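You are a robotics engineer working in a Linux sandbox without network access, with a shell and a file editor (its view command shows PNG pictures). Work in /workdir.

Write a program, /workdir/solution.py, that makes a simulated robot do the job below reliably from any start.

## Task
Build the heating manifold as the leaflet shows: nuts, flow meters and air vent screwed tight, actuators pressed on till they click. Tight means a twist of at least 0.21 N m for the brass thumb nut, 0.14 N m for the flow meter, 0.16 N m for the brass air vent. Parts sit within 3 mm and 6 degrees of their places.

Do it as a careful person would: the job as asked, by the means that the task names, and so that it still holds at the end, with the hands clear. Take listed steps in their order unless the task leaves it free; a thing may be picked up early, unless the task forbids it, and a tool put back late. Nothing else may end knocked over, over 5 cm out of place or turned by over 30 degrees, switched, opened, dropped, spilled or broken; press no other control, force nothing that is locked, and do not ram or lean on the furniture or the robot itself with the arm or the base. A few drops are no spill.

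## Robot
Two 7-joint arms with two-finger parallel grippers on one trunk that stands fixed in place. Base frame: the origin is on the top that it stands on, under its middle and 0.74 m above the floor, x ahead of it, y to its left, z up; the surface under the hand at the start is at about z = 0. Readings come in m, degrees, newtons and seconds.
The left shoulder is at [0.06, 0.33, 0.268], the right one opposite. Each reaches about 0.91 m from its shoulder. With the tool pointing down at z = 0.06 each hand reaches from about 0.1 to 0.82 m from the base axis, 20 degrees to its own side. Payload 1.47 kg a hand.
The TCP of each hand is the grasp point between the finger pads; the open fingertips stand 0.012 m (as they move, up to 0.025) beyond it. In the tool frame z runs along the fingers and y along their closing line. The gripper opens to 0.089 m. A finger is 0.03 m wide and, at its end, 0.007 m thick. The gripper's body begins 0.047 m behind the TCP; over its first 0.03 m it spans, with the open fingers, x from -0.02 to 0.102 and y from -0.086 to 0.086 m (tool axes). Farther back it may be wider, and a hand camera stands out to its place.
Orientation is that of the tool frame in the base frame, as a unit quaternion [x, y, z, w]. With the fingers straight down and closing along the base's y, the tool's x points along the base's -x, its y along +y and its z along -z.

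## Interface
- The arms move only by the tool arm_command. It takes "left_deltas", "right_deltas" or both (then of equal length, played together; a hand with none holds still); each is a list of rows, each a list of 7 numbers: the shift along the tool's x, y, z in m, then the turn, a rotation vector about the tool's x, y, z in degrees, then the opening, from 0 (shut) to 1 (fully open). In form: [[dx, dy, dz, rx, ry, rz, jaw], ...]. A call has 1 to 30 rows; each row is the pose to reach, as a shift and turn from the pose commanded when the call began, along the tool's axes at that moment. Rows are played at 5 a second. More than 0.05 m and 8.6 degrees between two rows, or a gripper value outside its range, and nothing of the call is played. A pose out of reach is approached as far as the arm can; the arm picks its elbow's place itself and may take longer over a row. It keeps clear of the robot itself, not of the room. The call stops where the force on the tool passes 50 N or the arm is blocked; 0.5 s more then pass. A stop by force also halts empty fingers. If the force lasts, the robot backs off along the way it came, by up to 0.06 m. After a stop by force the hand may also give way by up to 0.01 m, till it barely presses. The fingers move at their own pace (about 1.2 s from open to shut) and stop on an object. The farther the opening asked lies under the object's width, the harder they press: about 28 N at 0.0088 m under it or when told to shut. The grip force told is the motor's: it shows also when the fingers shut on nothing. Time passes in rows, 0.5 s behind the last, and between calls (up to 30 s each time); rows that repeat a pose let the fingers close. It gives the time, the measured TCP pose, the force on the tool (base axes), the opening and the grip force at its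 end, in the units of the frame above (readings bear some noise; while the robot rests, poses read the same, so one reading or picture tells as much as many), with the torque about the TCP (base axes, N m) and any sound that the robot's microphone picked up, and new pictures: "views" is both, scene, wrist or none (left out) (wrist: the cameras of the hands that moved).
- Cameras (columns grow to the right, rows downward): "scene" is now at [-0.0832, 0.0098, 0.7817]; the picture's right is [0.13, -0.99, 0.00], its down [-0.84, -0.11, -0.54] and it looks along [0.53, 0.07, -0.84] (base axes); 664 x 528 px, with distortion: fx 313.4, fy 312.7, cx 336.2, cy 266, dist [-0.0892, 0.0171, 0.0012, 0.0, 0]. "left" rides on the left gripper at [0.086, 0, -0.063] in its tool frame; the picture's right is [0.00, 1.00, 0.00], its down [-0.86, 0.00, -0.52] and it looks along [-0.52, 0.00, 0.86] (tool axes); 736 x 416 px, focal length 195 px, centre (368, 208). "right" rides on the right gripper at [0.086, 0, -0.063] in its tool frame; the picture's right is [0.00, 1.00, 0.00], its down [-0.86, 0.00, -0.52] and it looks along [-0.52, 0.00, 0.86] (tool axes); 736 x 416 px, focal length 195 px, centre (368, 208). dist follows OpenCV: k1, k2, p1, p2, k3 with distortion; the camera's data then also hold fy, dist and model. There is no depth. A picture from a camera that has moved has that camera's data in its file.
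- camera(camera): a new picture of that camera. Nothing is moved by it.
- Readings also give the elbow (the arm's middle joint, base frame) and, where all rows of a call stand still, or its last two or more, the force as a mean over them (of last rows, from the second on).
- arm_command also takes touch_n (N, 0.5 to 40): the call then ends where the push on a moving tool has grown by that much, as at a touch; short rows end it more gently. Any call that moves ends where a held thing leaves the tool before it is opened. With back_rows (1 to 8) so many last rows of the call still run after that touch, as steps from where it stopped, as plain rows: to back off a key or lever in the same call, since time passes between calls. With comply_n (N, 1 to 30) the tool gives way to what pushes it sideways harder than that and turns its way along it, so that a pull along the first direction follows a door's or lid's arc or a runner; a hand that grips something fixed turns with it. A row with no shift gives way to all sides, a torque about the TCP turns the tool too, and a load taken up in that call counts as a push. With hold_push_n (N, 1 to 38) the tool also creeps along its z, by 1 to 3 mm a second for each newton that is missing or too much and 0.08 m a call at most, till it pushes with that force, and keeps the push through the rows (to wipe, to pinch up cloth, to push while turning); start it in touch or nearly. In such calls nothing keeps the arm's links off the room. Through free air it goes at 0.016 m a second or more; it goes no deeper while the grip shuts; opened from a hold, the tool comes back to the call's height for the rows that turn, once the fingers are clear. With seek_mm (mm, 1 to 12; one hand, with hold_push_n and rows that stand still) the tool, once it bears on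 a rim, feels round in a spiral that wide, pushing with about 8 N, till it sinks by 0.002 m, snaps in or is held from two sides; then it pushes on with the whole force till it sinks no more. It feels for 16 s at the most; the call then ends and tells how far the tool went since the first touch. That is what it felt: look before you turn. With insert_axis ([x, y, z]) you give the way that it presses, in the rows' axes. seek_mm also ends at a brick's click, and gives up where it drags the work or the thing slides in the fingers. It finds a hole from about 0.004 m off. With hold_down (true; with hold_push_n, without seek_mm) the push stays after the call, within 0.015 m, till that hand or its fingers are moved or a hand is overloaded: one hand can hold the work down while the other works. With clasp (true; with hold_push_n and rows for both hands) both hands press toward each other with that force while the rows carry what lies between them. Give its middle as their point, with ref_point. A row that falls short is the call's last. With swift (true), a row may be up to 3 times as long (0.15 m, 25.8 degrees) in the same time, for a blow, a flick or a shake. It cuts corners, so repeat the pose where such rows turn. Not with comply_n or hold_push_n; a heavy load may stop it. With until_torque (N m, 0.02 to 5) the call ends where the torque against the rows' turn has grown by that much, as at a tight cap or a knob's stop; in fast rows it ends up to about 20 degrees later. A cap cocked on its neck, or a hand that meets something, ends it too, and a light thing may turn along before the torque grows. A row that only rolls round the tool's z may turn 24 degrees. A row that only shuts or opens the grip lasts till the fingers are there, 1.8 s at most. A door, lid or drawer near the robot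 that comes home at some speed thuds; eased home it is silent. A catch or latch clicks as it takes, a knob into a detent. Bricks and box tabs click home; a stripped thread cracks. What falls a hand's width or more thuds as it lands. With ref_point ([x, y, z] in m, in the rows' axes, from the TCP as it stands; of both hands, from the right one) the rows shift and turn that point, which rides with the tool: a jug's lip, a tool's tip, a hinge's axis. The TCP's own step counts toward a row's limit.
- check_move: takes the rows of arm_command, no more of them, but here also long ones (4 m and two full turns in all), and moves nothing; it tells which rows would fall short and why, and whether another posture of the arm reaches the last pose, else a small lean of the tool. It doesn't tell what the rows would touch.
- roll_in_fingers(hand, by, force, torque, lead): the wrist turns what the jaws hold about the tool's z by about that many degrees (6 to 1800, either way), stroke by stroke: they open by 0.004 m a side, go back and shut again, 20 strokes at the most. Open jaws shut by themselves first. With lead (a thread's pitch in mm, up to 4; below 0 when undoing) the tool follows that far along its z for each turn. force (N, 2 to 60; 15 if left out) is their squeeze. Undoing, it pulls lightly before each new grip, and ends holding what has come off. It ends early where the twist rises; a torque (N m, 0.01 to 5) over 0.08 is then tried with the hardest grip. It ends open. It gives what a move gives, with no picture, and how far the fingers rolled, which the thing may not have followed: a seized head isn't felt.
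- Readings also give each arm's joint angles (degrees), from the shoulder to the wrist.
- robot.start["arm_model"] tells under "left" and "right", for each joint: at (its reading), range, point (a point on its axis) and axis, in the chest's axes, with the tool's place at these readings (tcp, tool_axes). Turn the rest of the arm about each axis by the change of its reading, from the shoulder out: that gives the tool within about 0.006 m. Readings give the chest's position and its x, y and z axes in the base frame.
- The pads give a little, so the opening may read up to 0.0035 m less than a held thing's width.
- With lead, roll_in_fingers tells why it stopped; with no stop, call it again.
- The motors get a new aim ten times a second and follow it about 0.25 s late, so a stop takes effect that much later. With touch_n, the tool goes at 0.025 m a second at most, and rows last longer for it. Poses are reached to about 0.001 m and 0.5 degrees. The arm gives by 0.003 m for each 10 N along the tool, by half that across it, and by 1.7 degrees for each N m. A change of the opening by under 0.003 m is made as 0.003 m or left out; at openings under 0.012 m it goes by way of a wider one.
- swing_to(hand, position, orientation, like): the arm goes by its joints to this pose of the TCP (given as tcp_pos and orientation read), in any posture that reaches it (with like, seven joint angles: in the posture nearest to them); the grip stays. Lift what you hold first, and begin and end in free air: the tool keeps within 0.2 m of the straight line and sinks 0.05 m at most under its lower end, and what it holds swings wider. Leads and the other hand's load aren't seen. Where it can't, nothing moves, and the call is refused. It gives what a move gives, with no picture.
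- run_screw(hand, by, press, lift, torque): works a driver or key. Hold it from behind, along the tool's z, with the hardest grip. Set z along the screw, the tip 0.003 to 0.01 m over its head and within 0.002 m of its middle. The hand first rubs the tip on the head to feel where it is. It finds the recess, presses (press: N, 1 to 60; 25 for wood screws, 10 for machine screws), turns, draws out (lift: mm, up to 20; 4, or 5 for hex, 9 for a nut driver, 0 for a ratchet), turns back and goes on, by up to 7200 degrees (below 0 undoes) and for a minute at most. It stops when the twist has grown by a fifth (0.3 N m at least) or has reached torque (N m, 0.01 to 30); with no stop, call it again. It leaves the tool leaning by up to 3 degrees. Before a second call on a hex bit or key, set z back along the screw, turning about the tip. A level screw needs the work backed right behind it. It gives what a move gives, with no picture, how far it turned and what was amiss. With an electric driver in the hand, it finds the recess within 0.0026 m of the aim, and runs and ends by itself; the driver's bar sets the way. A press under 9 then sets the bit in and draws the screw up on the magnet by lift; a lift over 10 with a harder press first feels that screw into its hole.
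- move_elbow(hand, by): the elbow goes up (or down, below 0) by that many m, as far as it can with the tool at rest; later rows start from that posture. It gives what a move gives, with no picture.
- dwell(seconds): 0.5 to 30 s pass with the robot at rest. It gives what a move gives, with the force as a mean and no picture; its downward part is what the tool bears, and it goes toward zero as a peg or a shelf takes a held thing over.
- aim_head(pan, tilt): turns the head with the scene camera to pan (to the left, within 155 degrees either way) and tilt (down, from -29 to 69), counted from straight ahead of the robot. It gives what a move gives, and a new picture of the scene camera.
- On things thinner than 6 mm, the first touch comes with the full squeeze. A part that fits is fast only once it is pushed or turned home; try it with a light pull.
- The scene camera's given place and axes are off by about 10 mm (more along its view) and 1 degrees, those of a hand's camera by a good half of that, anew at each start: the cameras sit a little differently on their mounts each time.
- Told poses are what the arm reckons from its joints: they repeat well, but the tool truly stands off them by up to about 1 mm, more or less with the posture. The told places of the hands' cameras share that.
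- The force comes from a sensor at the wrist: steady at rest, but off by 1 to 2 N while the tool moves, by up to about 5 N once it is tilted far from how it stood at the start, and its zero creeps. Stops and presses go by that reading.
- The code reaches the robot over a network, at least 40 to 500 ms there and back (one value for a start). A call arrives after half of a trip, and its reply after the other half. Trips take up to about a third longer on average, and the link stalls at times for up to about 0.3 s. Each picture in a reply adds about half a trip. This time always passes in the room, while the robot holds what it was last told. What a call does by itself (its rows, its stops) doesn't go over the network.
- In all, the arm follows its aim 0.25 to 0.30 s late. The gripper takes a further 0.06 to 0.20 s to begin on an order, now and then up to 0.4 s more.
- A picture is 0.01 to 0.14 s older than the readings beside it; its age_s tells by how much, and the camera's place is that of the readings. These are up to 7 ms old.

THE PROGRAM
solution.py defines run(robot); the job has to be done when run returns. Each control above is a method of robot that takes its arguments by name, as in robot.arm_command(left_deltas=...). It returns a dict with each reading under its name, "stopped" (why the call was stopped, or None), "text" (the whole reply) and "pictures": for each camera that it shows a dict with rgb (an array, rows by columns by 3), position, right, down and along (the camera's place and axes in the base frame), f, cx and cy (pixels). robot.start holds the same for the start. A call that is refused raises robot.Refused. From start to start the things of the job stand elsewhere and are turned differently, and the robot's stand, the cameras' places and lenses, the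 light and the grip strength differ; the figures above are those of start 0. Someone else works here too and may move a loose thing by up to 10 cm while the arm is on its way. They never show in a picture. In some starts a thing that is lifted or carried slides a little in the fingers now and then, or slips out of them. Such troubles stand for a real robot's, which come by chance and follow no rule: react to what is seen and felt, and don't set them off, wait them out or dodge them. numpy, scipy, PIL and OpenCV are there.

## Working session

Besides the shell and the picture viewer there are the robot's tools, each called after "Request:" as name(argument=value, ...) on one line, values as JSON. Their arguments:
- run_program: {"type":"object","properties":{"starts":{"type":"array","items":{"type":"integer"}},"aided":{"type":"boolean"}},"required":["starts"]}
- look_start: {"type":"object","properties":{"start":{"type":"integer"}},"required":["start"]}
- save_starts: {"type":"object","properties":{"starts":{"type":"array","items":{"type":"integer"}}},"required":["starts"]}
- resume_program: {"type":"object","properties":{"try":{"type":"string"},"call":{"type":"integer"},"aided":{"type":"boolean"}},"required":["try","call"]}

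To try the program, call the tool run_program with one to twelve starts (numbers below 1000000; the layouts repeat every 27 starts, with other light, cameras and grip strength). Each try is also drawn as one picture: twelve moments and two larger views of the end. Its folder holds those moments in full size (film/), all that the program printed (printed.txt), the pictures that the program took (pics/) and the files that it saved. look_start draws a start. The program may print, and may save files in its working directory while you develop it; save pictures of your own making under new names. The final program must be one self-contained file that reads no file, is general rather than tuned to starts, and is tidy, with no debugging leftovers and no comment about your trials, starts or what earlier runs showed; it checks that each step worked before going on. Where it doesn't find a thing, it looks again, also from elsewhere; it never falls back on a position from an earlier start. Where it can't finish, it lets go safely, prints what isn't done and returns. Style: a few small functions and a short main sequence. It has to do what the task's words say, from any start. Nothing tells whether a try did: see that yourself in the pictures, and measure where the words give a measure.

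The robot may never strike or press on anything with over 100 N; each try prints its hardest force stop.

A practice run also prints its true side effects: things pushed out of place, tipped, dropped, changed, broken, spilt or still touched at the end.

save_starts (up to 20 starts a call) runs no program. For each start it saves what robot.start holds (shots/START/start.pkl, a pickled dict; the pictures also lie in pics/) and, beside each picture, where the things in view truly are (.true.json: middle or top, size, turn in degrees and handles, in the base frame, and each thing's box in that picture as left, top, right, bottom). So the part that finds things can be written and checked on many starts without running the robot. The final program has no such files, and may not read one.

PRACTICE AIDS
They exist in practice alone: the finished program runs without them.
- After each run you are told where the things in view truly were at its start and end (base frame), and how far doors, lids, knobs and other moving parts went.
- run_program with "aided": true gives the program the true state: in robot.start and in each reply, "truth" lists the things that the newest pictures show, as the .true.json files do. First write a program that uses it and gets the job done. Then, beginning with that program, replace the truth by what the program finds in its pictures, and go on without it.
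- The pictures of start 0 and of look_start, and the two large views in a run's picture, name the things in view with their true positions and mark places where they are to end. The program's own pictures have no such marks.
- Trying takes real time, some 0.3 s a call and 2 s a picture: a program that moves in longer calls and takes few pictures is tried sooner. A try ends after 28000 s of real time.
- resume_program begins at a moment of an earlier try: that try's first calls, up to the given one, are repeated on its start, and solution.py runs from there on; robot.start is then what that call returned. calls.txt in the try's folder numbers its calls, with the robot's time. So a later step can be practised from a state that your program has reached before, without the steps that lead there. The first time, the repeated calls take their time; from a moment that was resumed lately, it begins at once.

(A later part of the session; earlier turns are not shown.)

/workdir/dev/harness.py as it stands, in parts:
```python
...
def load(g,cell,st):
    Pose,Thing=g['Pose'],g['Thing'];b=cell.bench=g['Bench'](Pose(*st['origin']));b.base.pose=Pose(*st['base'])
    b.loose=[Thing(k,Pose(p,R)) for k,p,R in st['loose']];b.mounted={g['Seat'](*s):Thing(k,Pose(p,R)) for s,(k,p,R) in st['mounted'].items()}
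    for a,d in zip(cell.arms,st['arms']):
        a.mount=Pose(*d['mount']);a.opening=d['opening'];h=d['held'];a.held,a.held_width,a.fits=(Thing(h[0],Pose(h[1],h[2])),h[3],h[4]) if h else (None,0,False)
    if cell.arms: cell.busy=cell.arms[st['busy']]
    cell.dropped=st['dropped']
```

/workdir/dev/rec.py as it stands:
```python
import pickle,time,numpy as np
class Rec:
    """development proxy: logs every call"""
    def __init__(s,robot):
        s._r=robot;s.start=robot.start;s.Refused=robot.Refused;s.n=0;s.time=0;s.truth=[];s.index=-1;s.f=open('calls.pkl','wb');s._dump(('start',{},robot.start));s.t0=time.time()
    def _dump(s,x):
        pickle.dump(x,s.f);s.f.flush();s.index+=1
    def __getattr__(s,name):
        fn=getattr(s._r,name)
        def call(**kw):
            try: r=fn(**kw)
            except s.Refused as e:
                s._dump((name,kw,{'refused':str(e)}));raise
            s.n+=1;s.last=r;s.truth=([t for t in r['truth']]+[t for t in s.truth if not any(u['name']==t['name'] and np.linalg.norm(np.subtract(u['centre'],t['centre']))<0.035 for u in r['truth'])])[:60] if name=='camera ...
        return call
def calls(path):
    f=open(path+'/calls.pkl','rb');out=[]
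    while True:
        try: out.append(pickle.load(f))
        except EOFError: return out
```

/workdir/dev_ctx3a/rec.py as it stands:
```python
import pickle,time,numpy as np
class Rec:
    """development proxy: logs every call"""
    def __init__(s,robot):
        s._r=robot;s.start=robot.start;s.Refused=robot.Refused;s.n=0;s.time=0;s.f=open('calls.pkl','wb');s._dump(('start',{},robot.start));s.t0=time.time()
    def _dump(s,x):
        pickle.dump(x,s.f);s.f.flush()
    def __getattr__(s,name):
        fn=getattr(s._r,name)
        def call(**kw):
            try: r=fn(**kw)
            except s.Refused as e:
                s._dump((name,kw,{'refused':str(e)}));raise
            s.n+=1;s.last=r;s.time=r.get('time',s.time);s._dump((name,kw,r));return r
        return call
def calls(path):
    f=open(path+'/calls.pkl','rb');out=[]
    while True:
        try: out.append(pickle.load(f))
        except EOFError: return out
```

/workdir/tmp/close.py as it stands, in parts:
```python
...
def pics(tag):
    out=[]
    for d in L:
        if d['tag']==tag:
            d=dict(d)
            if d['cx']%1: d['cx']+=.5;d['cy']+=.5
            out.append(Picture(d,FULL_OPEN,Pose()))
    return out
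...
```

Request:
run_program(starts=[120,121,122,123,124,125,126,127,128,129,130,131], aided=true)

```text
start 120: the program ran to its end; ended at 256 s after 116 calls; force stops 0; side effects: none; picture: runs/020_start120/film.png
truly, at the start (base frame, m): red flow bar middle [0.432, 0.404, 0.048], turned -138.0 degrees; blue return bar middle [0.408, 0.245, 0.051], turned 0.0 degrees; clamp strap middle [0.234, 0.098, 0.014], turned -36.0 degrees; clamp strap middle [0.237, -0.068, 0.014], turned 141.0 degrees; red lock collar middle [0.396, -0.362, 0.016], turned 118.0 degrees; red lock collar middle [0.332, -0.434, 0.014], turned -12.0 degrees; red lock collar middle [0.2, -0.358, 0.012], turned -155.0 degrees; red thermometer middle [0.261, -0.251, 0.025], turned 103.0 degrees; blue thermometer middle [0.254, -0.437, 0.016], turned 19.0 degrees; brass thumb nut middle [0.216, 0.208, 0.016], turned -135.0 degrees; brass thumb nut middle [0.548, -0.335, 0.016], turned -158.0 degrees; flow meter middle [0.194, -0.295, 0.016], turned -154.0 degrees; flow meter middle [0.407, -0.417, 0.018], turned 161.0 degrees; flow meter middle [0.493, -0.399, 0.02], turned -82.0 degrees; brass air vent middle [0.091, -0.196, 0.016], turned -172.0 degrees; white actuator middle [0.287, -0.341, 0.03], turned 58.0 degrees
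truly, at the end (base frame, m): red flow bar middle [0.432, 0.404, 0.048], turned -138.0 degrees; blue return bar middle [0.408, 0.245, 0.051], turned 0.0 degrees; clamp strap middle [0.234, 0.098, 0.014], turned -36.0 degrees; clamp strap middle [0.237, -0.068, 0.014], turned 141.0 degrees; red lock collar middle [0.396, -0.362, 0.016], turned 118.0 degrees; red lock collar middle [0.332, -0.434, 0.014], turned -12.0 degrees; red lock collar middle [0.2, -0.358, 0.012], turned -155.0 degrees; red thermometer middle [0.261, -0.251, 0.025], turned 103.0 degrees; blue thermometer middle [0.254, -0.437, 0.016], turned 19.0 degrees; brass thumb nut middle [0.216, 0.208, 0.016], turned -135.0 degrees; brass thumb nut middle [0.548, -0.335, 0.016], turned -158.0 degrees; flow meter middle [0.194, -0.295, 0.016], turned -154.0 degrees; flow meter middle [0.407, -0.417, 0.018], turned 161.0 degrees; flow meter middle [0.493, -0.399, 0.02], turned -82.0 degrees; brass air vent middle [0.091, -0.196, 0.016], turned -172.0 degrees; white actuator middle [0.287, -0.341, 0.03], turned 58.0 degrees

start 121: the program ran to its end; ended at 316 s after 126 calls; force stops 0; side effects: none; picture: runs/020_start121/film.png
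truly, at the start (base frame, m): red flow bar middle [0.406, 0.372, 0.047], turned -12.0 degrees; blue return bar middle [0.408, 0.195, 0.051], turned 0.0 degrees; clamp strap middle [0.228, 0.043, 0.013], turned -106.0 degrees; clamp strap middle [0.23, -0.051, 0.013], turned -85.0 degrees; red lock collar middle [0.21, -0.171, 0.016], turned -43.0 degrees; red lock collar middle [0.241, -0.414, 0.016], turned 171.0 degrees; red lock collar middle [0.309, -0.464, 0.016], turned 128.0 degrees; red thermometer middle [0.44, -0.386, 0.025], turned 38.0 degrees; blue thermometer middle [0.322, -0.304, 0.025], turned -9.0 degrees; brass thumb nut middle [0.258, 0.15, 0.016], turned -90.0 degrees; flow meter middle [0.46, -0.565, 0.011], turned -126.0 degrees; flow meter middle [0.198, -0.284, 0.015], turned -133.0 degrees; flow meter middle [0.317, -0.244, 0.02], turned -150.0 degrees; brass air vent middle [0.412, -0.262, 0.024], turned -2.0 degrees; white actuator middle [0.543, -0.432, 0.03], turned 143.0 degrees; white actuator middle [0.309, -0.379, 0.03], turned 93.0 degrees
truly, at the end (base frame, m): red flow bar middle [0.406, 0.372, 0.047], turned -12.0 degrees; blue return bar middle [0.408, 0.195, 0.051], turned 0.0 degrees; clamp strap middle [0.228, 0.043, 0.013], turned -106.0 degrees; clamp strap middle [0.23, -0.051, 0.013], turned -85.0 degrees; red lock collar middle [0.21, -0.171, 0.016], turned -43.0 degrees; red lock collar middle [0.241, -0.414, 0.016], turned 171.0 degrees; blue thermometer middle [0.322, -0.304, 0.025], turned -9.0 degrees; brass thumb nut middle [0.258, 0.15, 0.016], turned -90.0 degrees; flow meter middle [0.198, -0.284, 0.015], turned -133.0 degrees; flow meter middle [0.317, -0.244, 0.02], turned -150.0 degrees; white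 actuator middle [0.543, -0.432, 0.03], turned 143.0 degrees; manifold bracket plate middle [0.408, -0.05, 0.057], turned -90.0 degrees; green kitting board middle [0.473, -0.05, 0.018], turned -90.0 degrees; leaflet middle [0.632, -0.05, 0.142], turned -90.0 degrees

start 122: the program ran to its end; ended at 279 s after 132 calls; force stops 0; side effects: none; picture: runs/020_start122/film.png
truly, at the start (base frame, m): red flow bar middle [0.358, 0.335, 0.051], turned 0.0 degrees; blue return bar middle [0.321, 0.414, 0.047], turned -6.0 degrees; clamp strap middle [0.378, 0.226, 0.017], turned -150.0 degrees; clamp strap middle [0.163, 0.146, 0.012], turned -80.0 degrees; red lock collar middle [0.284, -0.279, 0.016], turned 52.0 degrees; red lock collar middle [0.287, -0.348, 0.016], turned -91.0 degrees; red lock collar middle [0.219, -0.108, 0.016], turned -15.0 degrees; red thermometer middle [0.162, -0.352, 0.025], turned 93.0 degrees; blue thermometer middle [0.356, -0.266, 0.025], turned 160.0 degrees; brass thumb nut middle [0.206, 0.243, 0.016], turned 139.0 degrees; brass thumb nut middle [0.442, -0.191, 0.016], turned 88.0 degrees; flow meter middle [0.29, -0.215, 0.02], turned 165.0 degrees; flow meter middle [0.367, -0.212, 0.02], turned -91.0 degrees; flow meter middle [0.226, -0.246, 0.02], turned -145.0 degrees; brass air vent middle [0.484, -0.287, 0.025], turned -94.0 degrees; white actuator middle [0.375, -0.349, 0.03], turned 112.0 degrees
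truly, at the end (base frame, m): red flow bar middle [0.358, 0.335, 0.051], turned 0.0 degrees; blue return bar middle [0.321, 0.414, 0.047], turned -6.0 degrees; clamp strap middle [0.378, 0.226, 0.017], turned -150.0 degrees; clamp strap middle [0.163, 0.146, 0.012], turned -80.0 degrees; red lock collar middle [0.284, -0.279, 0.016], turned 52.0 degrees; red lock collar middle [0.287, -0.348, 0.016], turned -91.0 degrees; red lock collar middle [0.219, -0.108, 0.016], turned -15.0 degrees; red thermometer middle [0.162, -0.352, 0.025], turned 93.0 degrees; blue thermometer middle [0.356, -0.266, 0.025], turned 160.0 degrees; brass thumb nut middle [0.206, 0.243, 0.016], turned 139.0 degrees; flow meter middle [0.29, -0.215, 0.02], turned 165.0 degrees; flow meter middle [0.367, -0.212, 0.02], turned -91.0 degrees; flow meter middle [0.226, -0.246, 0.02], turned -145.0 degrees; white actuator middle [0.375, -0.349, 0.03], turned 112.0 degrees; white actuator middle [0.38, -0.414, 0.03], turned 118.0 degrees; manifold bracket plate middle [0.358, 0.0, 0.057], turned -90.0 degrees

start 123: the program ran to its end; ended at 286 s after 132 calls; force stops 0; side effects: none; picture: runs/020_start123/film.png
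truly, at the start (base frame, m): red flow bar middle [0.342, 0.398, 0.05], turned -21.0 degrees; blue return bar middle [0.408, 0.295, 0.051], turned 0.0 degrees; clamp strap middle [0.241, 0.149, 0.017], turned -165.0 degrees; clamp strap middle [0.257, -0.133, 0.017], turned -14.0 degrees; red lock collar middle [0.374, -0.141, 0.016], turned -34.0 degrees; red lock collar middle [0.328, -0.253, 0.016], turned -90.0 degrees; red lock collar middle [0.457, -0.275, 0.016], turned 73.0 degrees; red thermometer middle [0.573, -0.334, 0.025], turned 57.0 degrees; blue thermometer middle [0.464, -0.439, 0.016], turned 161.0 degrees; brass thumb nut middle [0.217, 0.293, 0.016], turned 53.0 degrees; brass thumb nut middle [0.332, -0.308, 0.016], turned 4.0 degrees; flow meter middle [0.403, -0.301, 0.02], turned 4.0 degrees; flow meter middle [0.158, -0.258, 0.011], turned -44.0 degrees; flow meter middle [0.259, -0.257, 0.02], turned -164.0 degrees; brass air vent middle [0.19, -0.143, 0.02], turned -177.0 degrees; white actuator middle [0.372, -0.394, 0.026], turned -114.0 degrees
truly, at the end (base frame, m): red flow bar middle [0.342, 0.398, 0.05], turned -21.0 degrees; blue return bar middle [0.408, 0.295, 0.051], turned 0.0 degrees; clamp strap middle [0.241, 0.149, 0.017], turned -165.0 degrees; clamp strap middle [0.257, -0.133, 0.017], turned -14.0 degrees; red lock collar middle [0.374, -0.141, 0.016], turned -34.0 degrees; red lock collar middle [0.328, -0.253, 0.016], turned -90.0 degrees; red lock collar middle [0.457, -0.275, 0.016], turned 73.0 degrees; red thermometer middle [0.573, -0.334, 0.025], turned 57.0 degrees; blue thermometer middle [0.464, -0.439, 0.016], turned 161.0 degrees; brass thumb nut middle [0.217, 0.293, 0.016], turned 53.0 degrees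; brass thumb nut middle [0.332, -0.308, 0.016], turned 4.0 degrees; flow meter middle [0.403, -0.301, 0.02], turned 4.0 degrees; flow meter middle [0.158, -0.258, 0.011], turned -44.0 degrees; flow meter middle [0.259, -0.257, 0.02], turned -164.0 degrees; brass air vent middle [0.19, -0.143, 0.02], turned -177.0 degrees; white actuator middle [0.372, -0.394, 0.026], turned -114.0 degrees

start 124: the program ran to its end; ended at 282 s after 122 calls; force stops 0; side effects: none; picture: runs/020_start124/film.png
truly, at the start (base frame, m): red flow bar middle [0.318, 0.486, 0.048], turned -39.0 degrees; blue return bar middle [0.358, 0.345, 0.051], turned 0.0 degrees; clamp strap middle [0.173, 0.196, 0.017], turned -162.0 degrees; clamp strap middle [0.234, 0.068, 0.017], turned -1.0 degrees; red lock collar middle [0.174, 0.025, 0.016], turned 35.0 degrees; red lock collar middle [0.3, -0.337, 0.013], turned -11.0 degrees; red lock collar middle [0.364, -0.266, 0.016], turned -75.0 degrees; red thermometer middle [0.395, -0.344, 0.012], turned -173.0 degrees; blue thermometer middle [0.366, -0.205, 0.025], turned 172.0 degrees; brass thumb nut middle [0.272, 0.291, 0.016], turned -22.0 degrees; brass thumb nut middle [0.23, -0.259, 0.016], turned 131.0 degrees; flow meter middle [0.477, -0.28, 0.02], turned 171.0 degrees; flow meter middle [0.149, -0.117, 0.015], turned -115.0 degrees; flow meter middle [0.21, -0.201, 0.02], turned -162.0 degrees; brass air vent middle [0.454, -0.347, 0.02], turned -89.0 degrees; white actuator middle [0.268, -0.096, 0.03], turned -37.0 degrees
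truly, at the end (base frame, m): red flow bar middle [0.318, 0.486, 0.048], turned -39.0 degrees; blue return bar middle [0.358, 0.345, 0.051], turned 0.0 degrees; clamp strap middle [0.173, 0.196, 0.017], turned -162.0 degrees; clamp strap middle [0.234, 0.068, 0.017], turned -1.0 degrees; red lock collar middle [0.174, 0.025, 0.016], turned 35.0 degrees; red lock collar middle [0.3, -0.337, 0.013], turned -11.0 degrees; red lock collar middle [0.364, -0.266, 0.016], turned -75.0 degrees; red thermometer middle [0.395, -0.344, 0.012], turned -173.0 degrees; blue thermometer middle [0.366, -0.205, 0.025], turned 172.0 degrees; brass thumb nut middle [0.272, 0.291, 0.016], turned -22.0 degrees; brass thumb nut middle [0.23, -0.259, 0.016], turned 131.0 degrees; flow meter middle [0.477, -0.28, 0.02], turned 171.0 degrees; flow meter middle [0.149, -0.117, 0.015], turned -115.0 degrees; flow meter middle [0.21, -0.201, 0.02], turned -162.0 degrees; brass air vent middle [0.454, -0.347, 0.02], turned -89.0 degrees; white actuator middle [0.268, -0.096, 0.03], turned -37.0 degrees

start 125: the program ran to its end; ended at 275 s after 126 calls; force stops 0; side effects: none; picture: runs/020_start125/film.png
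truly, at the start (base frame, m): red flow bar middle [0.434, 0.289, 0.048], turned -2.0 degrees; blue return bar middle [0.408, 0.245, 0.051], turned 0.0 degrees; clamp strap middle [0.2, 0.143, 0.012], turned 77.0 degrees; clamp strap middle [0.203, 0.081, 0.012], turned -99.0 degrees; red lock collar middle [0.229, -0.411, 0.016], turned -113.0 degrees; red lock collar middle [0.423, -0.436, 0.013], turned -105.0 degrees; red lock collar middle [0.222, -0.148, 0.016], turned 75.0 degrees; red thermometer middle [0.289, -0.443, 0.016], turned -53.0 degrees; blue thermometer middle [0.569, -0.279, 0.025], turned -109.0 degrees; brass thumb nut middle [0.281, 0.357, 0.016], turned -23.0 degrees; brass thumb nut middle [0.319, -0.187, 0.016], turned 13.0 degrees; flow meter middle [0.311, -0.377, 0.02], turned 179.0 degrees; flow meter middle [0.219, -0.336, 0.018], turned -85.0 degrees; flow meter middle [0.319, -0.317, 0.02], turned -157.0 degrees; brass air vent middle [0.253, -0.199, 0.025], turned 88.0 degrees; white actuator middle [0.233, 0.013, 0.03], turned 74.0 degrees
truly, at the end (base frame, m): red flow bar middle [0.434, 0.289, 0.048], turned -2.0 degrees; blue return bar middle [0.408, 0.245, 0.051], turned 0.0 degrees; clamp strap middle [0.2, 0.143, 0.012], turned 77.0 degrees; clamp strap middle [0.203, 0.081, 0.012], turned -99.0 degrees; red lock collar middle [0.229, -0.411, 0.016], turned -113.0 degrees; red lock collar middle [0.222, -0.148, 0.016], turned 75.0 degrees; red thermometer middle [0.289, -0.443, 0.016], turned -53.0 degrees; brass thumb nut middle [0.281, 0.357, 0.016], turned -23.0 degrees; brass thumb nut middle [0.319, -0.187, 0.016], turned 13.0 degrees; flow meter middle [0.311, -0.377, 0.02], turned 179.0 degrees; flow meter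 middle [0.219, -0.336, 0.018], turned -85.0 degrees; brass air vent middle [0.253, -0.199, 0.025], turned 88.0 degrees; white actuator middle [0.233, 0.013, 0.03], turned 74.0 degrees; white actuator middle [0.55, -0.355, 0.03], turned 25.0 degrees; manifold bracket plate middle [0.408, 0.0, 0.057], turned -90.0 degrees; green kitting board middle [0.473, 0.0, 0.018], turned -90.0 degrees

start 126: the program ran to its end; ended at 251 s after 120 calls; force stops 0; side effects: none; picture: runs/020_start126/film.png
truly, at the start (base frame, m): red flow bar middle [0.385, 0.493, 0.048], turned -40.0 degrees; blue return bar middle [0.358, 0.345, 0.051], turned 0.0 degrees; clamp strap middle [0.168, 0.368, 0.017], turned 178.0 degrees; clamp strap middle [0.193, -0.019, 0.013], turned 86.0 degrees; red lock collar middle [0.426, -0.337, 0.013], turned -180.0 degrees; red lock collar middle [0.456, -0.256, 0.016], turned -17.0 degrees; red lock collar middle [0.257, -0.339, 0.012], turned 14.0 degrees; red thermometer middle [0.481, -0.342, 0.016], turned -53.0 degrees; blue thermometer middle [0.333, -0.339, 0.016], turned 68.0 degrees; brass thumb nut middle [0.172, 0.035, 0.016], turned -1.0 degrees; brass thumb nut middle [0.149, -0.124, 0.011], turned -162.0 degrees; flow meter middle [0.3, -0.236, 0.02], turned -23.0 degrees; flow meter middle [0.204, -0.307, 0.02], turned 164.0 degrees; flow meter middle [0.152, -0.221, 0.015], turned -65.0 degrees; brass air vent middle [0.379, -0.265, 0.025], turned -64.0 degrees; white actuator middle [0.363, -0.128, 0.03], turned 45.0 degrees
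truly, at the end (base frame, m): red flow bar middle [0.385, 0.493, 0.048], turned -40.0 degrees; blue return bar middle [0.358, 0.345, 0.051], turned 0.0 degrees; clamp strap middle [0.168, 0.368, 0.017], turned 178.0 degrees; clamp strap middle [0.193, -0.019, 0.013], turned 86.0 degrees; red lock collar middle [0.426, -0.337, 0.013], turned -180.0 degrees; red lock collar middle [0.257, -0.339, 0.012], turned 14.0 degrees; blue thermometer middle [0.333, -0.339, 0.016], turned 68.0 degrees; brass thumb nut middle [0.172, 0.035, 0.016], turned -1.0 degrees; brass thumb nut middle [0.149, -0.124, 0.011], turned -162.0 degrees; flow meter middle [0.3, -0.236, 0.02], turned -23.0 degrees; flow meter middle [0.204, -0.307, 0.02], turned 164.0 degrees; flow meter middle [0.152, -0.221, 0.015], turned -65.0 degrees; brass air vent middle [0.379, -0.265, 0.025], turned -64.0 degrees; white actuator middle [0.363, -0.128, 0.03], turned 45.0 degrees; white actuator middle [0.353, -0.193, 0.035], turned -90.0 degrees; manifold bracket plate middle [0.358, 0.1, 0.057], turned -90.0 degrees

start 127: the program ran to its end; ended at 262 s after 125 calls; force stops 0; side effects: none; picture: runs/020_start127/film.png
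truly, at the start (base frame, m): red flow bar middle [0.32, 0.383, 0.047], turned 175.0 degrees; blue return bar middle [0.34, 0.248, 0.05], turned 1.0 degrees; clamp strap middle [0.242, 0.035, 0.013], turned -75.0 degrees; clamp strap middle [0.203, -0.215, 0.013], turned 8.0 degrees; red lock collar middle [0.37, -0.301, 0.016], turned 113.0 degrees; red lock collar middle [0.543, -0.346, 0.016], turned 34.0 degrees; red lock collar middle [0.454, -0.44, 0.012], turned -139.0 degrees; red thermometer middle [0.484, -0.304, 0.027], turned -7.0 degrees; blue thermometer middle [0.528, -0.44, 0.016], turned -127.0 degrees; brass thumb nut middle [0.406, 0.319, 0.016], turned 7.0 degrees; brass thumb nut middle [0.221, -0.111, 0.016], turned -72.0 degrees; flow meter middle [0.197, -0.356, 0.016], turned -168.0 degrees; flow meter middle [0.45, -0.206, 0.02], turned -141.0 degrees; flow meter middle [0.405, -0.436, 0.016], turned -62.0 degrees; brass air vent middle [0.293, -0.029, 0.025], turned 68.0 degrees; white actuator middle [0.275, -0.254, 0.03], turned 43.0 degrees
truly, at the end (base frame, m): red flow bar middle [0.32, 0.383, 0.047], turned 175.0 degrees; blue return bar middle [0.34, 0.248, 0.05], turned 1.0 degrees; clamp strap middle [0.242, 0.035, 0.013], turned -75.0 degrees; clamp strap middle [0.203, -0.215, 0.013], turned 8.0 degrees; red lock collar middle [0.37, -0.301, 0.016], turned 113.0 degrees; red lock collar middle [0.543, -0.346, 0.016], turned 34.0 degrees; red lock collar middle [0.454, -0.44, 0.012], turned -139.0 degrees; red thermometer middle [0.484, -0.304, 0.027], turned -7.0 degrees; brass thumb nut middle [0.406, 0.319, 0.016], turned 7.0 degrees; brass thumb nut middle [0.221, -0.111, 0.016], turned -72.0 degrees; flow meter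 middle [0.197, -0.356, 0.016], turned -168.0 degrees; flow meter middle [0.45, -0.206, 0.02], turned -141.0 degrees; flow meter middle [0.405, -0.436, 0.016], turned -62.0 degrees; brass air vent middle [0.293, -0.029, 0.025], turned 68.0 degrees; white actuator middle [0.275, -0.254, 0.03], turned 43.0 degrees; white actuator middle [0.325, -0.401, 0.03], turned 64.0 degrees

start 128: the program ran to its end; ended at 265 s after 128 calls; force stops 0; side effects: none; picture: runs/020_start128/film.png
truly, at the start (base frame, m): red flow bar middle [0.39, 0.506, 0.048], turned 21.0 degrees; blue return bar middle [0.364, 0.381, 0.051], turned 172.0 degrees; clamp strap middle [0.153, 0.193, 0.013], turned -166.0 degrees; clamp strap middle [0.193, 0.022, 0.014], turned -62.0 degrees; red lock collar middle [0.45, -0.307, 0.016], turned -53.0 degrees; red lock collar middle [0.291, -0.243, 0.016], turned -99.0 degrees; red lock collar middle [0.383, -0.335, 0.013], turned -110.0 degrees; red thermometer middle [0.522, -0.259, 0.025], turned -39.0 degrees; blue thermometer middle [0.274, -0.342, 0.016], turned -60.0 degrees; brass thumb nut middle [0.4, 0.29, 0.016], turned -2.0 degrees; brass thumb nut middle [0.228, -0.169, 0.016], turned 57.0 degrees; flow meter middle [0.178, -0.218, 0.02], turned -64.0 degrees; flow meter middle [0.5, -0.155, 0.02], turned 171.0 degrees; flow meter middle [0.147, -0.164, 0.016], turned -158.0 degrees; brass air vent middle [0.428, -0.12, 0.037], turned -90.0 degrees; white actuator middle [0.363, -0.213, 0.03], turned -102.0 degrees
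truly, at the end (base frame, m): red flow bar middle [0.39, 0.506, 0.048], turned 21.0 degrees; blue return bar middle [0.364, 0.381, 0.051], turned 172.0 degrees; clamp strap middle [0.153, 0.193, 0.013], turned -166.0 degrees; clamp strap middle [0.193, 0.022, 0.014], turned -62.0 degrees; red lock collar middle [0.45, -0.307, 0.016], turned -53.0 degrees; red lock collar middle [0.291, -0.243, 0.016], turned -99.0 degrees; red lock collar middle [0.383, -0.335, 0.013], turned -110.0 degrees; blue thermometer middle [0.274, -0.342, 0.016], turned -60.0 degrees; brass thumb nut middle [0.4, 0.29, 0.016], turned -2.0 degrees; brass thumb nut middle [0.228, -0.169, 0.016], turned 57.0 degrees; flow meter middle [0.178, -0.218, 0.02], turned -64.0 degrees; flow meter middle [0.147, -0.164, 0.016], turned -158.0 degrees; brass air vent middle [0.428, -0.12, 0.037], turned -90.0 degrees; white actuator middle [0.363, -0.213, 0.03], turned -102.0 degrees; white actuator middle [0.189, -0.292, 0.03], turned -19.0 degrees; white actuator middle [0.304, -0.096, 0.03], turned -106.0 degrees

start 129: the program ran to its end; ended at 291 s after 120 calls; force stops 0; side effects: none; picture: runs/020_start129/film.png
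truly, at the start (base frame, m): red flow bar middle [0.408, 0.335, 0.051], turned 0.0 degrees; blue return bar middle [0.408, 0.245, 0.051], turned 0.0 degrees; clamp strap middle [0.221, 0.081, 0.012], turned 68.0 degrees; clamp strap middle [0.268, -0.085, 0.017], turned 0.0 degrees; red lock collar middle [0.333, -0.325, 0.016], turned -43.0 degrees; red lock collar middle [0.499, -0.446, 0.011], turned -24.0 degrees; red lock collar middle [0.461, -0.202, 0.016], turned -89.0 degrees; red thermometer middle [0.562, -0.379, 0.025], turned 106.0 degrees; blue thermometer middle [0.262, -0.401, 0.025], turned -123.0 degrees; brass thumb nut middle [0.343, 0.379, 0.016], turned -88.0 degrees; brass thumb nut middle [0.195, -0.3, 0.009], turned 59.0 degrees; flow meter middle [0.529, -0.261, 0.02], turned -74.0 degrees; flow meter middle [0.503, -0.342, 0.02], turned 147.0 degrees; flow meter middle [0.351, -0.191, 0.02], turned 152.0 degrees; brass air vent middle [0.434, -0.348, 0.025], turned 80.0 degrees; white actuator middle [0.262, -0.241, 0.03], turned -12.0 degrees
truly, at the end (base frame, m): red flow bar middle [0.408, 0.335, 0.051], turned 0.0 degrees; blue return bar middle [0.408, 0.245, 0.051], turned 0.0 degrees; clamp strap middle [0.221, 0.081, 0.012], turned 68.0 degrees; clamp strap middle [0.268, -0.085, 0.017], turned 0.0 degrees; red lock collar middle [0.333, -0.325, 0.016], turned -43.0 degrees; red lock collar middle [0.499, -0.446, 0.011], turned -24.0 degrees; red lock collar middle [0.461, -0.202, 0.016], turned -89.0 degrees; blue thermometer middle [0.262, -0.401, 0.025], turned -123.0 degrees; brass thumb nut middle [0.343, 0.379, 0.016], turned -88.0 degrees; brass thumb nut middle [0.195, -0.3, 0.009], turned 59.0 degrees; flow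 meter middle [0.529, -0.261, 0.02], turned -74.0 degrees; flow meter middle [0.351, -0.191, 0.02], turned 152.0 degrees; brass air vent middle [0.434, -0.348, 0.025], turned 80.0 degrees; white actuator middle [0.262, -0.241, 0.03], turned -12.0 degrees; white actuator middle [0.403, -0.293, 0.035], turned -90.0 degrees; white actuator middle [0.146, -0.248, 0.021], turned 64.0 degrees

start 130: the program ran to its end; ended at 262 s after 124 calls; force stops 0; side effects: none; picture: runs/020_start130/film.png
truly, at the start (base frame, m): red flow bar middle [0.45, 0.473, 0.047], turned -25.0 degrees; blue return bar middle [0.408, 0.295, 0.051], turned 0.0 degrees; clamp strap middle [0.211, 0.09, 0.017], turned 0.0 degrees; clamp strap middle [0.268, -0.035, 0.017], turned 0.0 degrees; red lock collar middle [0.367, -0.151, 0.016], turned -25.0 degrees; red lock collar middle [0.335, -0.396, 0.011], turned -62.0 degrees; red lock collar middle [0.449, -0.185, 0.016], turned -80.0 degrees; red thermometer middle [0.277, -0.359, 0.025], turned -20.0 degrees; blue thermometer middle [0.215, -0.224, 0.025], turned -97.0 degrees; brass thumb nut middle [0.287, 0.195, 0.016], turned -90.0 degrees; brass thumb nut middle [0.284, -0.158, 0.016], turned 85.0 degrees; flow meter middle [0.203, -0.374, 0.016], turned 80.0 degrees; flow meter middle [0.297, -0.286, 0.02], turned -93.0 degrees; flow meter middle [0.442, -0.254, 0.02], turned -168.0 degrees; brass air vent middle [0.535, -0.214, 0.025], turned -47.0 degrees; white actuator middle [0.393, -0.325, 0.03], turned -59.0 degrees
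truly, at the end (base frame, m): red flow bar middle [0.45, 0.473, 0.047], turned -25.0 degrees; blue return bar middle [0.408, 0.295, 0.051], turned 0.0 degrees; clamp strap middle [0.211, 0.09, 0.017], turned 0.0 degrees; clamp strap middle [0.268, -0.035, 0.017], turned 0.0 degrees; red lock collar middle [0.367, -0.151, 0.016], turned -25.0 degrees; red lock collar middle [0.335, -0.396, 0.011], turned -62.0 degrees; red lock collar middle [0.449, -0.185, 0.016], turned -80.0 degrees; red thermometer middle [0.277, -0.359, 0.025], turned -20.0 degrees; blue thermometer middle [0.215, -0.224, 0.025], turned -97.0 degrees; brass thumb nut middle [0.287, 0.195, 0.016], turned -90.0 degrees; brass thumb nut middle [0.284, -0.158, 0.016], turned 85.0 degrees; flow meter middle [0.203, -0.374, 0.016], turned 80.0 degrees; flow meter middle [0.297, -0.286, 0.02], turned -93.0 degrees; flow meter middle [0.442, -0.254, 0.02], turned -168.0 degrees; brass air vent middle [0.535, -0.214, 0.025], turned -47.0 degrees; white actuator middle [0.393, -0.325, 0.03], turned -59.0 degrees

start 131: the program ran to its end; ended at 239 s after 121 calls; force stops 0; side effects: none; picture: runs/020_start131/film.png
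truly, at the start (base frame, m): red flow bar middle [0.408, 0.385, 0.051], turned 0.0 degrees; blue return bar middle [0.392, 0.306, 0.051], turned -5.0 degrees; clamp strap middle [0.229, 0.112, 0.013], turned 113.0 degrees; clamp strap middle [0.194, -0.333, 0.01], turned -164.0 degrees; red lock collar middle [0.223, -0.199, 0.016], turned 114.0 degrees; red lock collar middle [0.395, -0.19, 0.016], turned -5.0 degrees; red lock collar middle [0.472, -0.365, 0.016], turned -143.0 degrees; red thermometer middle [0.558, -0.241, 0.025], turned 102.0 degrees; blue thermometer middle [0.296, -0.238, 0.025], turned -96.0 degrees; brass thumb nut middle [0.341, 0.448, 0.016], turned 11.0 degrees; brass thumb nut middle [0.336, -0.154, 0.016], turned 54.0 degrees; flow meter middle [0.248, -0.407, 0.014], turned -138.0 degrees; flow meter middle [0.471, -0.287, 0.02], turned -53.0 degrees; flow meter middle [0.418, -0.456, 0.011], turned -33.0 degrees; brass air vent middle [0.496, -0.145, 0.024], turned 57.0 degrees; white actuator middle [0.389, -0.315, 0.03], turned -174.0 degrees
truly, at the end (base frame, m): red flow bar middle [0.408, 0.385, 0.051], turned 0.0 degrees; blue return bar middle [0.392, 0.306, 0.051], turned -5.0 degrees; clamp strap middle [0.229, 0.112, 0.013], turned 113.0 degrees; clamp strap middle [0.194, -0.333, 0.01], turned -164.0 degrees; red lock collar middle [0.223, -0.199, 0.016], turned 114.0 degrees; red lock collar middle [0.395, -0.19, 0.016], turned -5.0 degrees; red lock collar middle [0.472, -0.365, 0.016], turned -143.0 degrees; red thermometer middle [0.558, -0.241, 0.025], turned 102.0 degrees; blue thermometer middle [0.296, -0.238, 0.025], turned -96.0 degrees; brass thumb nut middle [0.341, 0.448, 0.016], turned 11.0 degrees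; brass thumb nut middle [0.336, -0.154, 0.016], turned 54.0 degrees; flow meter middle [0.248, -0.407, 0.014], turned -138.0 degrees; flow meter middle [0.471, -0.287, 0.02], turned -53.0 degrees; flow meter middle [0.418, -0.456, 0.011], turned -33.0 degrees; brass air vent middle [0.496, -0.145, 0.024], turned 57.0 degrees; white actuator middle [0.389, -0.315, 0.03], turned -174.0 degrees
```

Request:
run_program(starts=[132,133,134], aided=true)

```text
start 132: the program ran to its end; ended at 282 s after 116 calls; force stops 0; side effects: none; picture: runs/021_start132/film.png
truly, at the start (base frame, m): red flow bar middle [0.405, 0.42, 0.047], turned 167.0 degrees; blue return bar middle [0.468, 0.273, 0.05], turned -5.0 degrees; clamp strap middle [0.144, 0.077, 0.012], turned 40.0 degrees; clamp strap middle [0.215, -0.19, 0.017], turned 171.0 degrees; red lock collar middle [0.159, -0.014, 0.016], turned 81.0 degrees; red lock collar middle [0.165, -0.298, 0.016], turned -158.0 degrees; red lock collar middle [0.483, -0.354, 0.016], turned 107.0 degrees; red thermometer middle [0.201, -0.395, 0.025], turned -112.0 degrees; blue thermometer middle [0.372, -0.437, 0.016], turned -141.0 degrees; brass thumb nut middle [0.177, 0.207, 0.016], turned 2.0 degrees; brass thumb nut middle [0.151, -0.148, 0.012], turned 100.0 degrees; flow meter middle [0.145, -0.089, 0.011], turned -30.0 degrees; flow meter middle [0.445, -0.21, 0.02], turned -45.0 degrees; flow meter middle [0.387, -0.306, 0.02], turned -103.0 degrees; brass air vent middle [0.236, -0.531, 0.016], turned 77.0 degrees; white actuator middle [0.436, -0.422, 0.03], turned 165.0 degrees
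truly, at the end (base frame, m): red flow bar middle [0.405, 0.42, 0.047], turned 167.0 degrees; blue return bar middle [0.468, 0.273, 0.05], turned -5.0 degrees; clamp strap middle [0.144, 0.077, 0.012], turned 40.0 degrees; clamp strap middle [0.215, -0.19, 0.017], turned 171.0 degrees; red lock collar middle [0.159, -0.014, 0.016], turned 81.0 degrees; red lock collar middle [0.165, -0.298, 0.016], turned -158.0 degrees; red thermometer middle [0.201, -0.395, 0.025], turned -112.0 degrees; brass thumb nut middle [0.177, 0.207, 0.016], turned 2.0 degrees; brass thumb nut middle [0.151, -0.148, 0.012], turned 100.0 degrees; flow meter middle [0.145, -0.089, 0.011], turned -30.0 degrees; flow meter middle [0.445, -0.21, 0.02], turned -45.0 degrees; flow meter middle [0.387, -0.306, 0.02], turned -103.0 degrees; brass air vent middle [0.236, -0.531, 0.016], turned 77.0 degrees; white actuator middle [0.498, -0.289, 0.03], turned -159.0 degrees; manifold bracket plate middle [0.358, 0.0, 0.057], turned -90.0 degrees; green kitting board middle [0.423, 0.0, 0.018], turned -90.0 degrees

start 133: the program ran to its end; ended at 280 s after 121 calls; force stops 0; side effects: none; picture: runs/021_start133/film.png
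truly, at the start (base frame, m): red flow bar middle [0.38, 0.423, 0.047], turned -142.0 degrees; blue return bar middle [0.358, 0.245, 0.051], turned 0.0 degrees; clamp strap middle [0.154, 0.015, 0.012], turned 27.0 degrees; clamp strap middle [0.218, -0.085, 0.017], turned 0.0 degrees; red lock collar middle [0.345, -0.22, 0.016], turned 179.0 degrees; red lock collar middle [0.363, -0.345, 0.016], turned -165.0 degrees; red lock collar middle [0.193, -0.259, 0.016], turned 17.0 degrees; red thermometer middle [0.258, -0.252, 0.025], turned 54.0 degrees; blue thermometer middle [0.486, -0.253, 0.025], turned -60.0 degrees; brass thumb nut middle [0.187, 0.294, 0.016], turned -25.0 degrees; brass thumb nut middle [0.368, -0.428, 0.016], turned 132.0 degrees; flow meter middle [0.164, -0.177, 0.018], turned -175.0 degrees; flow meter middle [0.288, -0.19, 0.02], turned -73.0 degrees; flow meter middle [0.19, -0.414, 0.02], turned -48.0 degrees; brass air vent middle [0.48, -0.337, 0.024], turned 90.0 degrees; white actuator middle [0.19, -0.322, 0.03], turned -129.0 degrees
truly, at the end (base frame, m): red flow bar middle [0.38, 0.423, 0.047], turned -142.0 degrees; blue return bar middle [0.358, 0.245, 0.051], turned 0.0 degrees; clamp strap middle [0.154, 0.015, 0.012], turned 27.0 degrees; clamp strap middle [0.218, -0.085, 0.017], turned 0.0 degrees; red lock collar middle [0.345, -0.22, 0.016], turned 179.0 degrees; red lock collar middle [0.363, -0.345, 0.016], turned -165.0 degrees; red lock collar middle [0.193, -0.259, 0.016], turned 17.0 degrees; red thermometer middle [0.258, -0.252, 0.025], turned 54.0 degrees; blue thermometer middle [0.486, -0.253, 0.025], turned -60.0 degrees; brass thumb nut middle [0.187, 0.294, 0.016], turned -25.0 degrees; brass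 thumb nut middle [0.368, -0.428, 0.016], turned 132.0 degrees; flow meter middle [0.164, -0.177, 0.018], turned -175.0 degrees; flow meter middle [0.288, -0.19, 0.02], turned -73.0 degrees; flow meter middle [0.19, -0.414, 0.02], turned -48.0 degrees; brass air vent middle [0.48, -0.337, 0.024], turned 90.0 degrees; white actuator middle [0.19, -0.322, 0.03], turned -129.0 degrees

start 134: the program ran to its end; ended at 304 s after 126 calls; force stops 0; side effects: none; picture: runs/021_start134/film.png
truly, at the start (base frame, m): red flow bar middle [0.387, 0.398, 0.048], turned 11.0 degrees; blue return bar middle [0.358, 0.245, 0.051], turned 0.0 degrees; clamp strap middle [0.143, 0.031, 0.012], turned 92.0 degrees; clamp strap middle [0.166, -0.146, 0.013], turned -141.0 degrees; red lock collar middle [0.201, -0.24, 0.016], turned -101.0 degrees; red lock collar middle [0.149, -0.245, 0.012], turned -25.0 degrees; red thermometer middle [0.163, -0.36, 0.025], turned 1.0 degrees; blue thermometer middle [0.432, -0.418, 0.025], turned 133.0 degrees; brass thumb nut middle [0.151, 0.144, 0.012], turned 30.0 degrees; brass thumb nut middle [0.398, -0.282, 0.016], turned -6.0 degrees; flow meter middle [0.338, -0.279, 0.02], turned -142.0 degrees; flow meter middle [0.254, -0.302, 0.02], turned -56.0 degrees; flow meter middle [0.264, -0.407, 0.02], turned -77.0 degrees; brass air vent middle [0.369, -0.566, 0.016], turned -89.0 degrees; white actuator middle [0.353, -0.215, 0.035], turned -90.0 degrees; white actuator middle [0.38, -0.396, 0.03], turned -30.0 degrees
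truly, at the end (base frame, m): red flow bar middle [0.387, 0.398, 0.048], turned 11.0 degrees; blue return bar middle [0.358, 0.245, 0.051], turned 0.0 degrees; clamp strap middle [0.143, 0.031, 0.012], turned 92.0 degrees; clamp strap middle [0.166, -0.146, 0.013], turned -141.0 degrees; red lock collar middle [0.201, -0.24, 0.016], turned -101.0 degrees; red lock collar middle [0.149, -0.245, 0.012], turned -25.0 degrees; red thermometer middle [0.163, -0.36, 0.025], turned 1.0 degrees; brass thumb nut middle [0.151, 0.144, 0.012], turned 30.0 degrees; flow meter middle [0.338, -0.279, 0.02], turned -142.0 degrees; flow meter middle [0.254, -0.302, 0.02], turned -56.0 degrees; flow meter middle [0.264, -0.407, 0.02], turned -77.0 degrees; white actuator middle [0.38, -0.396, 0.03], turned -30.0 degrees; manifold bracket plate middle [0.358, 0.0, 0.057], turned -90.0 degrees; green kitting board middle [0.423, 0.0, 0.018], turned -90.0 degrees; leaflet middle [0.582, 0.0, 0.142], turned -90.0 degrees
```

```bash
cd /workdir
cat > dev/ds.py <<'E'
"""dataset of the gather runs"""
import sys,glob,pickle,os,numpy as np
sys.path.insert(0,'/workdir/dev')
from rec import calls
NAMES={'red flow bar':'red bar','blue return bar':'blue bar','clamp strap':'strap','red lock collar':'collar','brass thumb nut':'nut','flow meter':'meter','brass air vent':'vent','white actuator':'actuator','red thermometer':'red thermometer','blue thermometer':'blue thermometer','manifold bracket plate':'base'}
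def rundir(k): return glob.glob('/workdir/runs/0[12][019]_start%d'%(108+k))[0]
def records(d):
    f=open(d+'/records.pkl','rb');out=[]
    while True:
        try: out.append(pickle.load(f))
        except EOFError: return out
def get(k):
    cs=calls(rundir(k));pics=[];truth=[]
    for i,(n,kw,r) in enumerate(cs):
        if n=='camera': pics.append(dict(r['pictures'][kw['camera']],side=kw['camera'],index=i))
        for t in (r.get('truth') or []) if n in('camera','start') else []:
            if t['name'] in NAMES:
                truth=[u for u in truth if not(u['name']==t['name'] and np.linalg.norm(np.subtract(t['centre'],u['centre']))<0.006)]+[dict(t,kind=NAMES[t['name']],centre=np.array(t['centre']))]
    return dict(pics=pics,truth=truth,start={k:v for k,v in cs[0][2].items() if k!='pictures'},looks=records(rundir(k)))
E
python3 - <<'E'
import sys;sys.path.insert(0,'/workdir/dev')
import ds,collections
for k in range(27):
    d=ds.get(k);print(k,len(d['pics']),len(d['truth']),len(d['looks']),end=' | ')
print(d['truth'][0]); print(d['pics'][0].keys())
E
for s in runs/02[01]_*; do grep -h 'TROUBLE\|EXC' $s/notes.txt | cut -c1-150|head -3; done; grep -h noplan runs/0[12][019]_start1[0-3][0-9]/notes.txt | cut -d' ' -f4- | cut -d'{' -f1| tr '\n' ' '
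```

```text
0 54 17 17 | 1 54 17 17 | 2 54 18 17 | 3 52 16 16 | 4 54 16 17 | 5 22 16 1 | 6 52 19 16 | 7 54 16 17 | 8 52 16 16 | 9 52 16 16 | 10 52 16 16 | 11 54 18 17 | 12 50 17 15 | 13 54 19 17 | 14 56 16 18 | 15 56 16 18 | 16 54 16 17 | 17 52 18 16 | 18 50 16 15 | 19 54 16 17 | 20 56 16 18 | 21 52 17 16 | 22 52 16 16 | 23 52 16 16 | 24 48 16 14 | 25 52 16 16 | 26 54 19 17 | {'name': 'red lock collar', 'centre': array([ 0.167, -0.439,  0.012]), 'size': [0.031, 0.031, 0.013], 'yaw': -176.0, 'tilt': 23, 'foot_top_z': [0.0, 0.025], 'kind': 'collar'}
dict_keys(['position', 'right', 'down', 'along', 'f', 'cx', 'cy', 'age_s', 'rgb', 'side', 'index'])
[51 131s] TROUBLE nut(230,-259,15|7){-0.2,-0.1,0.8|-7} left out of the left arm's reach
[54 163s] TROUBLE nut(149,-123,10|38){0.4,-0.6,0.7|1} left the left arm was held up: it fell short
[58 172s] TROUBLE strap(144,77,12|4){0.2,0.4,0.1|0} left out of the left arm's reach
collar(192,-280,10|18) meter(520,-357,20|97) collar(192,-309,6|0) vent(35,-94,15|90) collar(169,-339,16|7) collar(160,-285,16|0) collar(200,-286,12|24) red thermometer(453,-376,26|89) collar(208,-397,6|0) strap(400,248,17|0) nut(195,267,8|15) collar(203,-228,12|34) meter(348,-266,18|98) nut(197,298,8|14) strap(145,187,10|4) collar(200,-358,10|23) vent(90,-196,13|87) meter(493,-399,17|98) meter(197,-283,12|85) blue bar(408,246,49|1) red bar(434,286,46|4) strap(168,368,16|10) meter(151,-220,16|84) strap(202,-215,10|3) meter(503,-343,19|97) nut(194,-300,7|13) meter(202,-374,14|88) meter(442,-254,19|97) strap(195,-330,10|6) meter(249,-405,13|104) collar(165,-299,15|0) meter(145,-89,10|97) nut(151,-149,9|49) nut(186,294,16|0) meter(189,-413,19|93) collar(149,-246,11|23) 
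```

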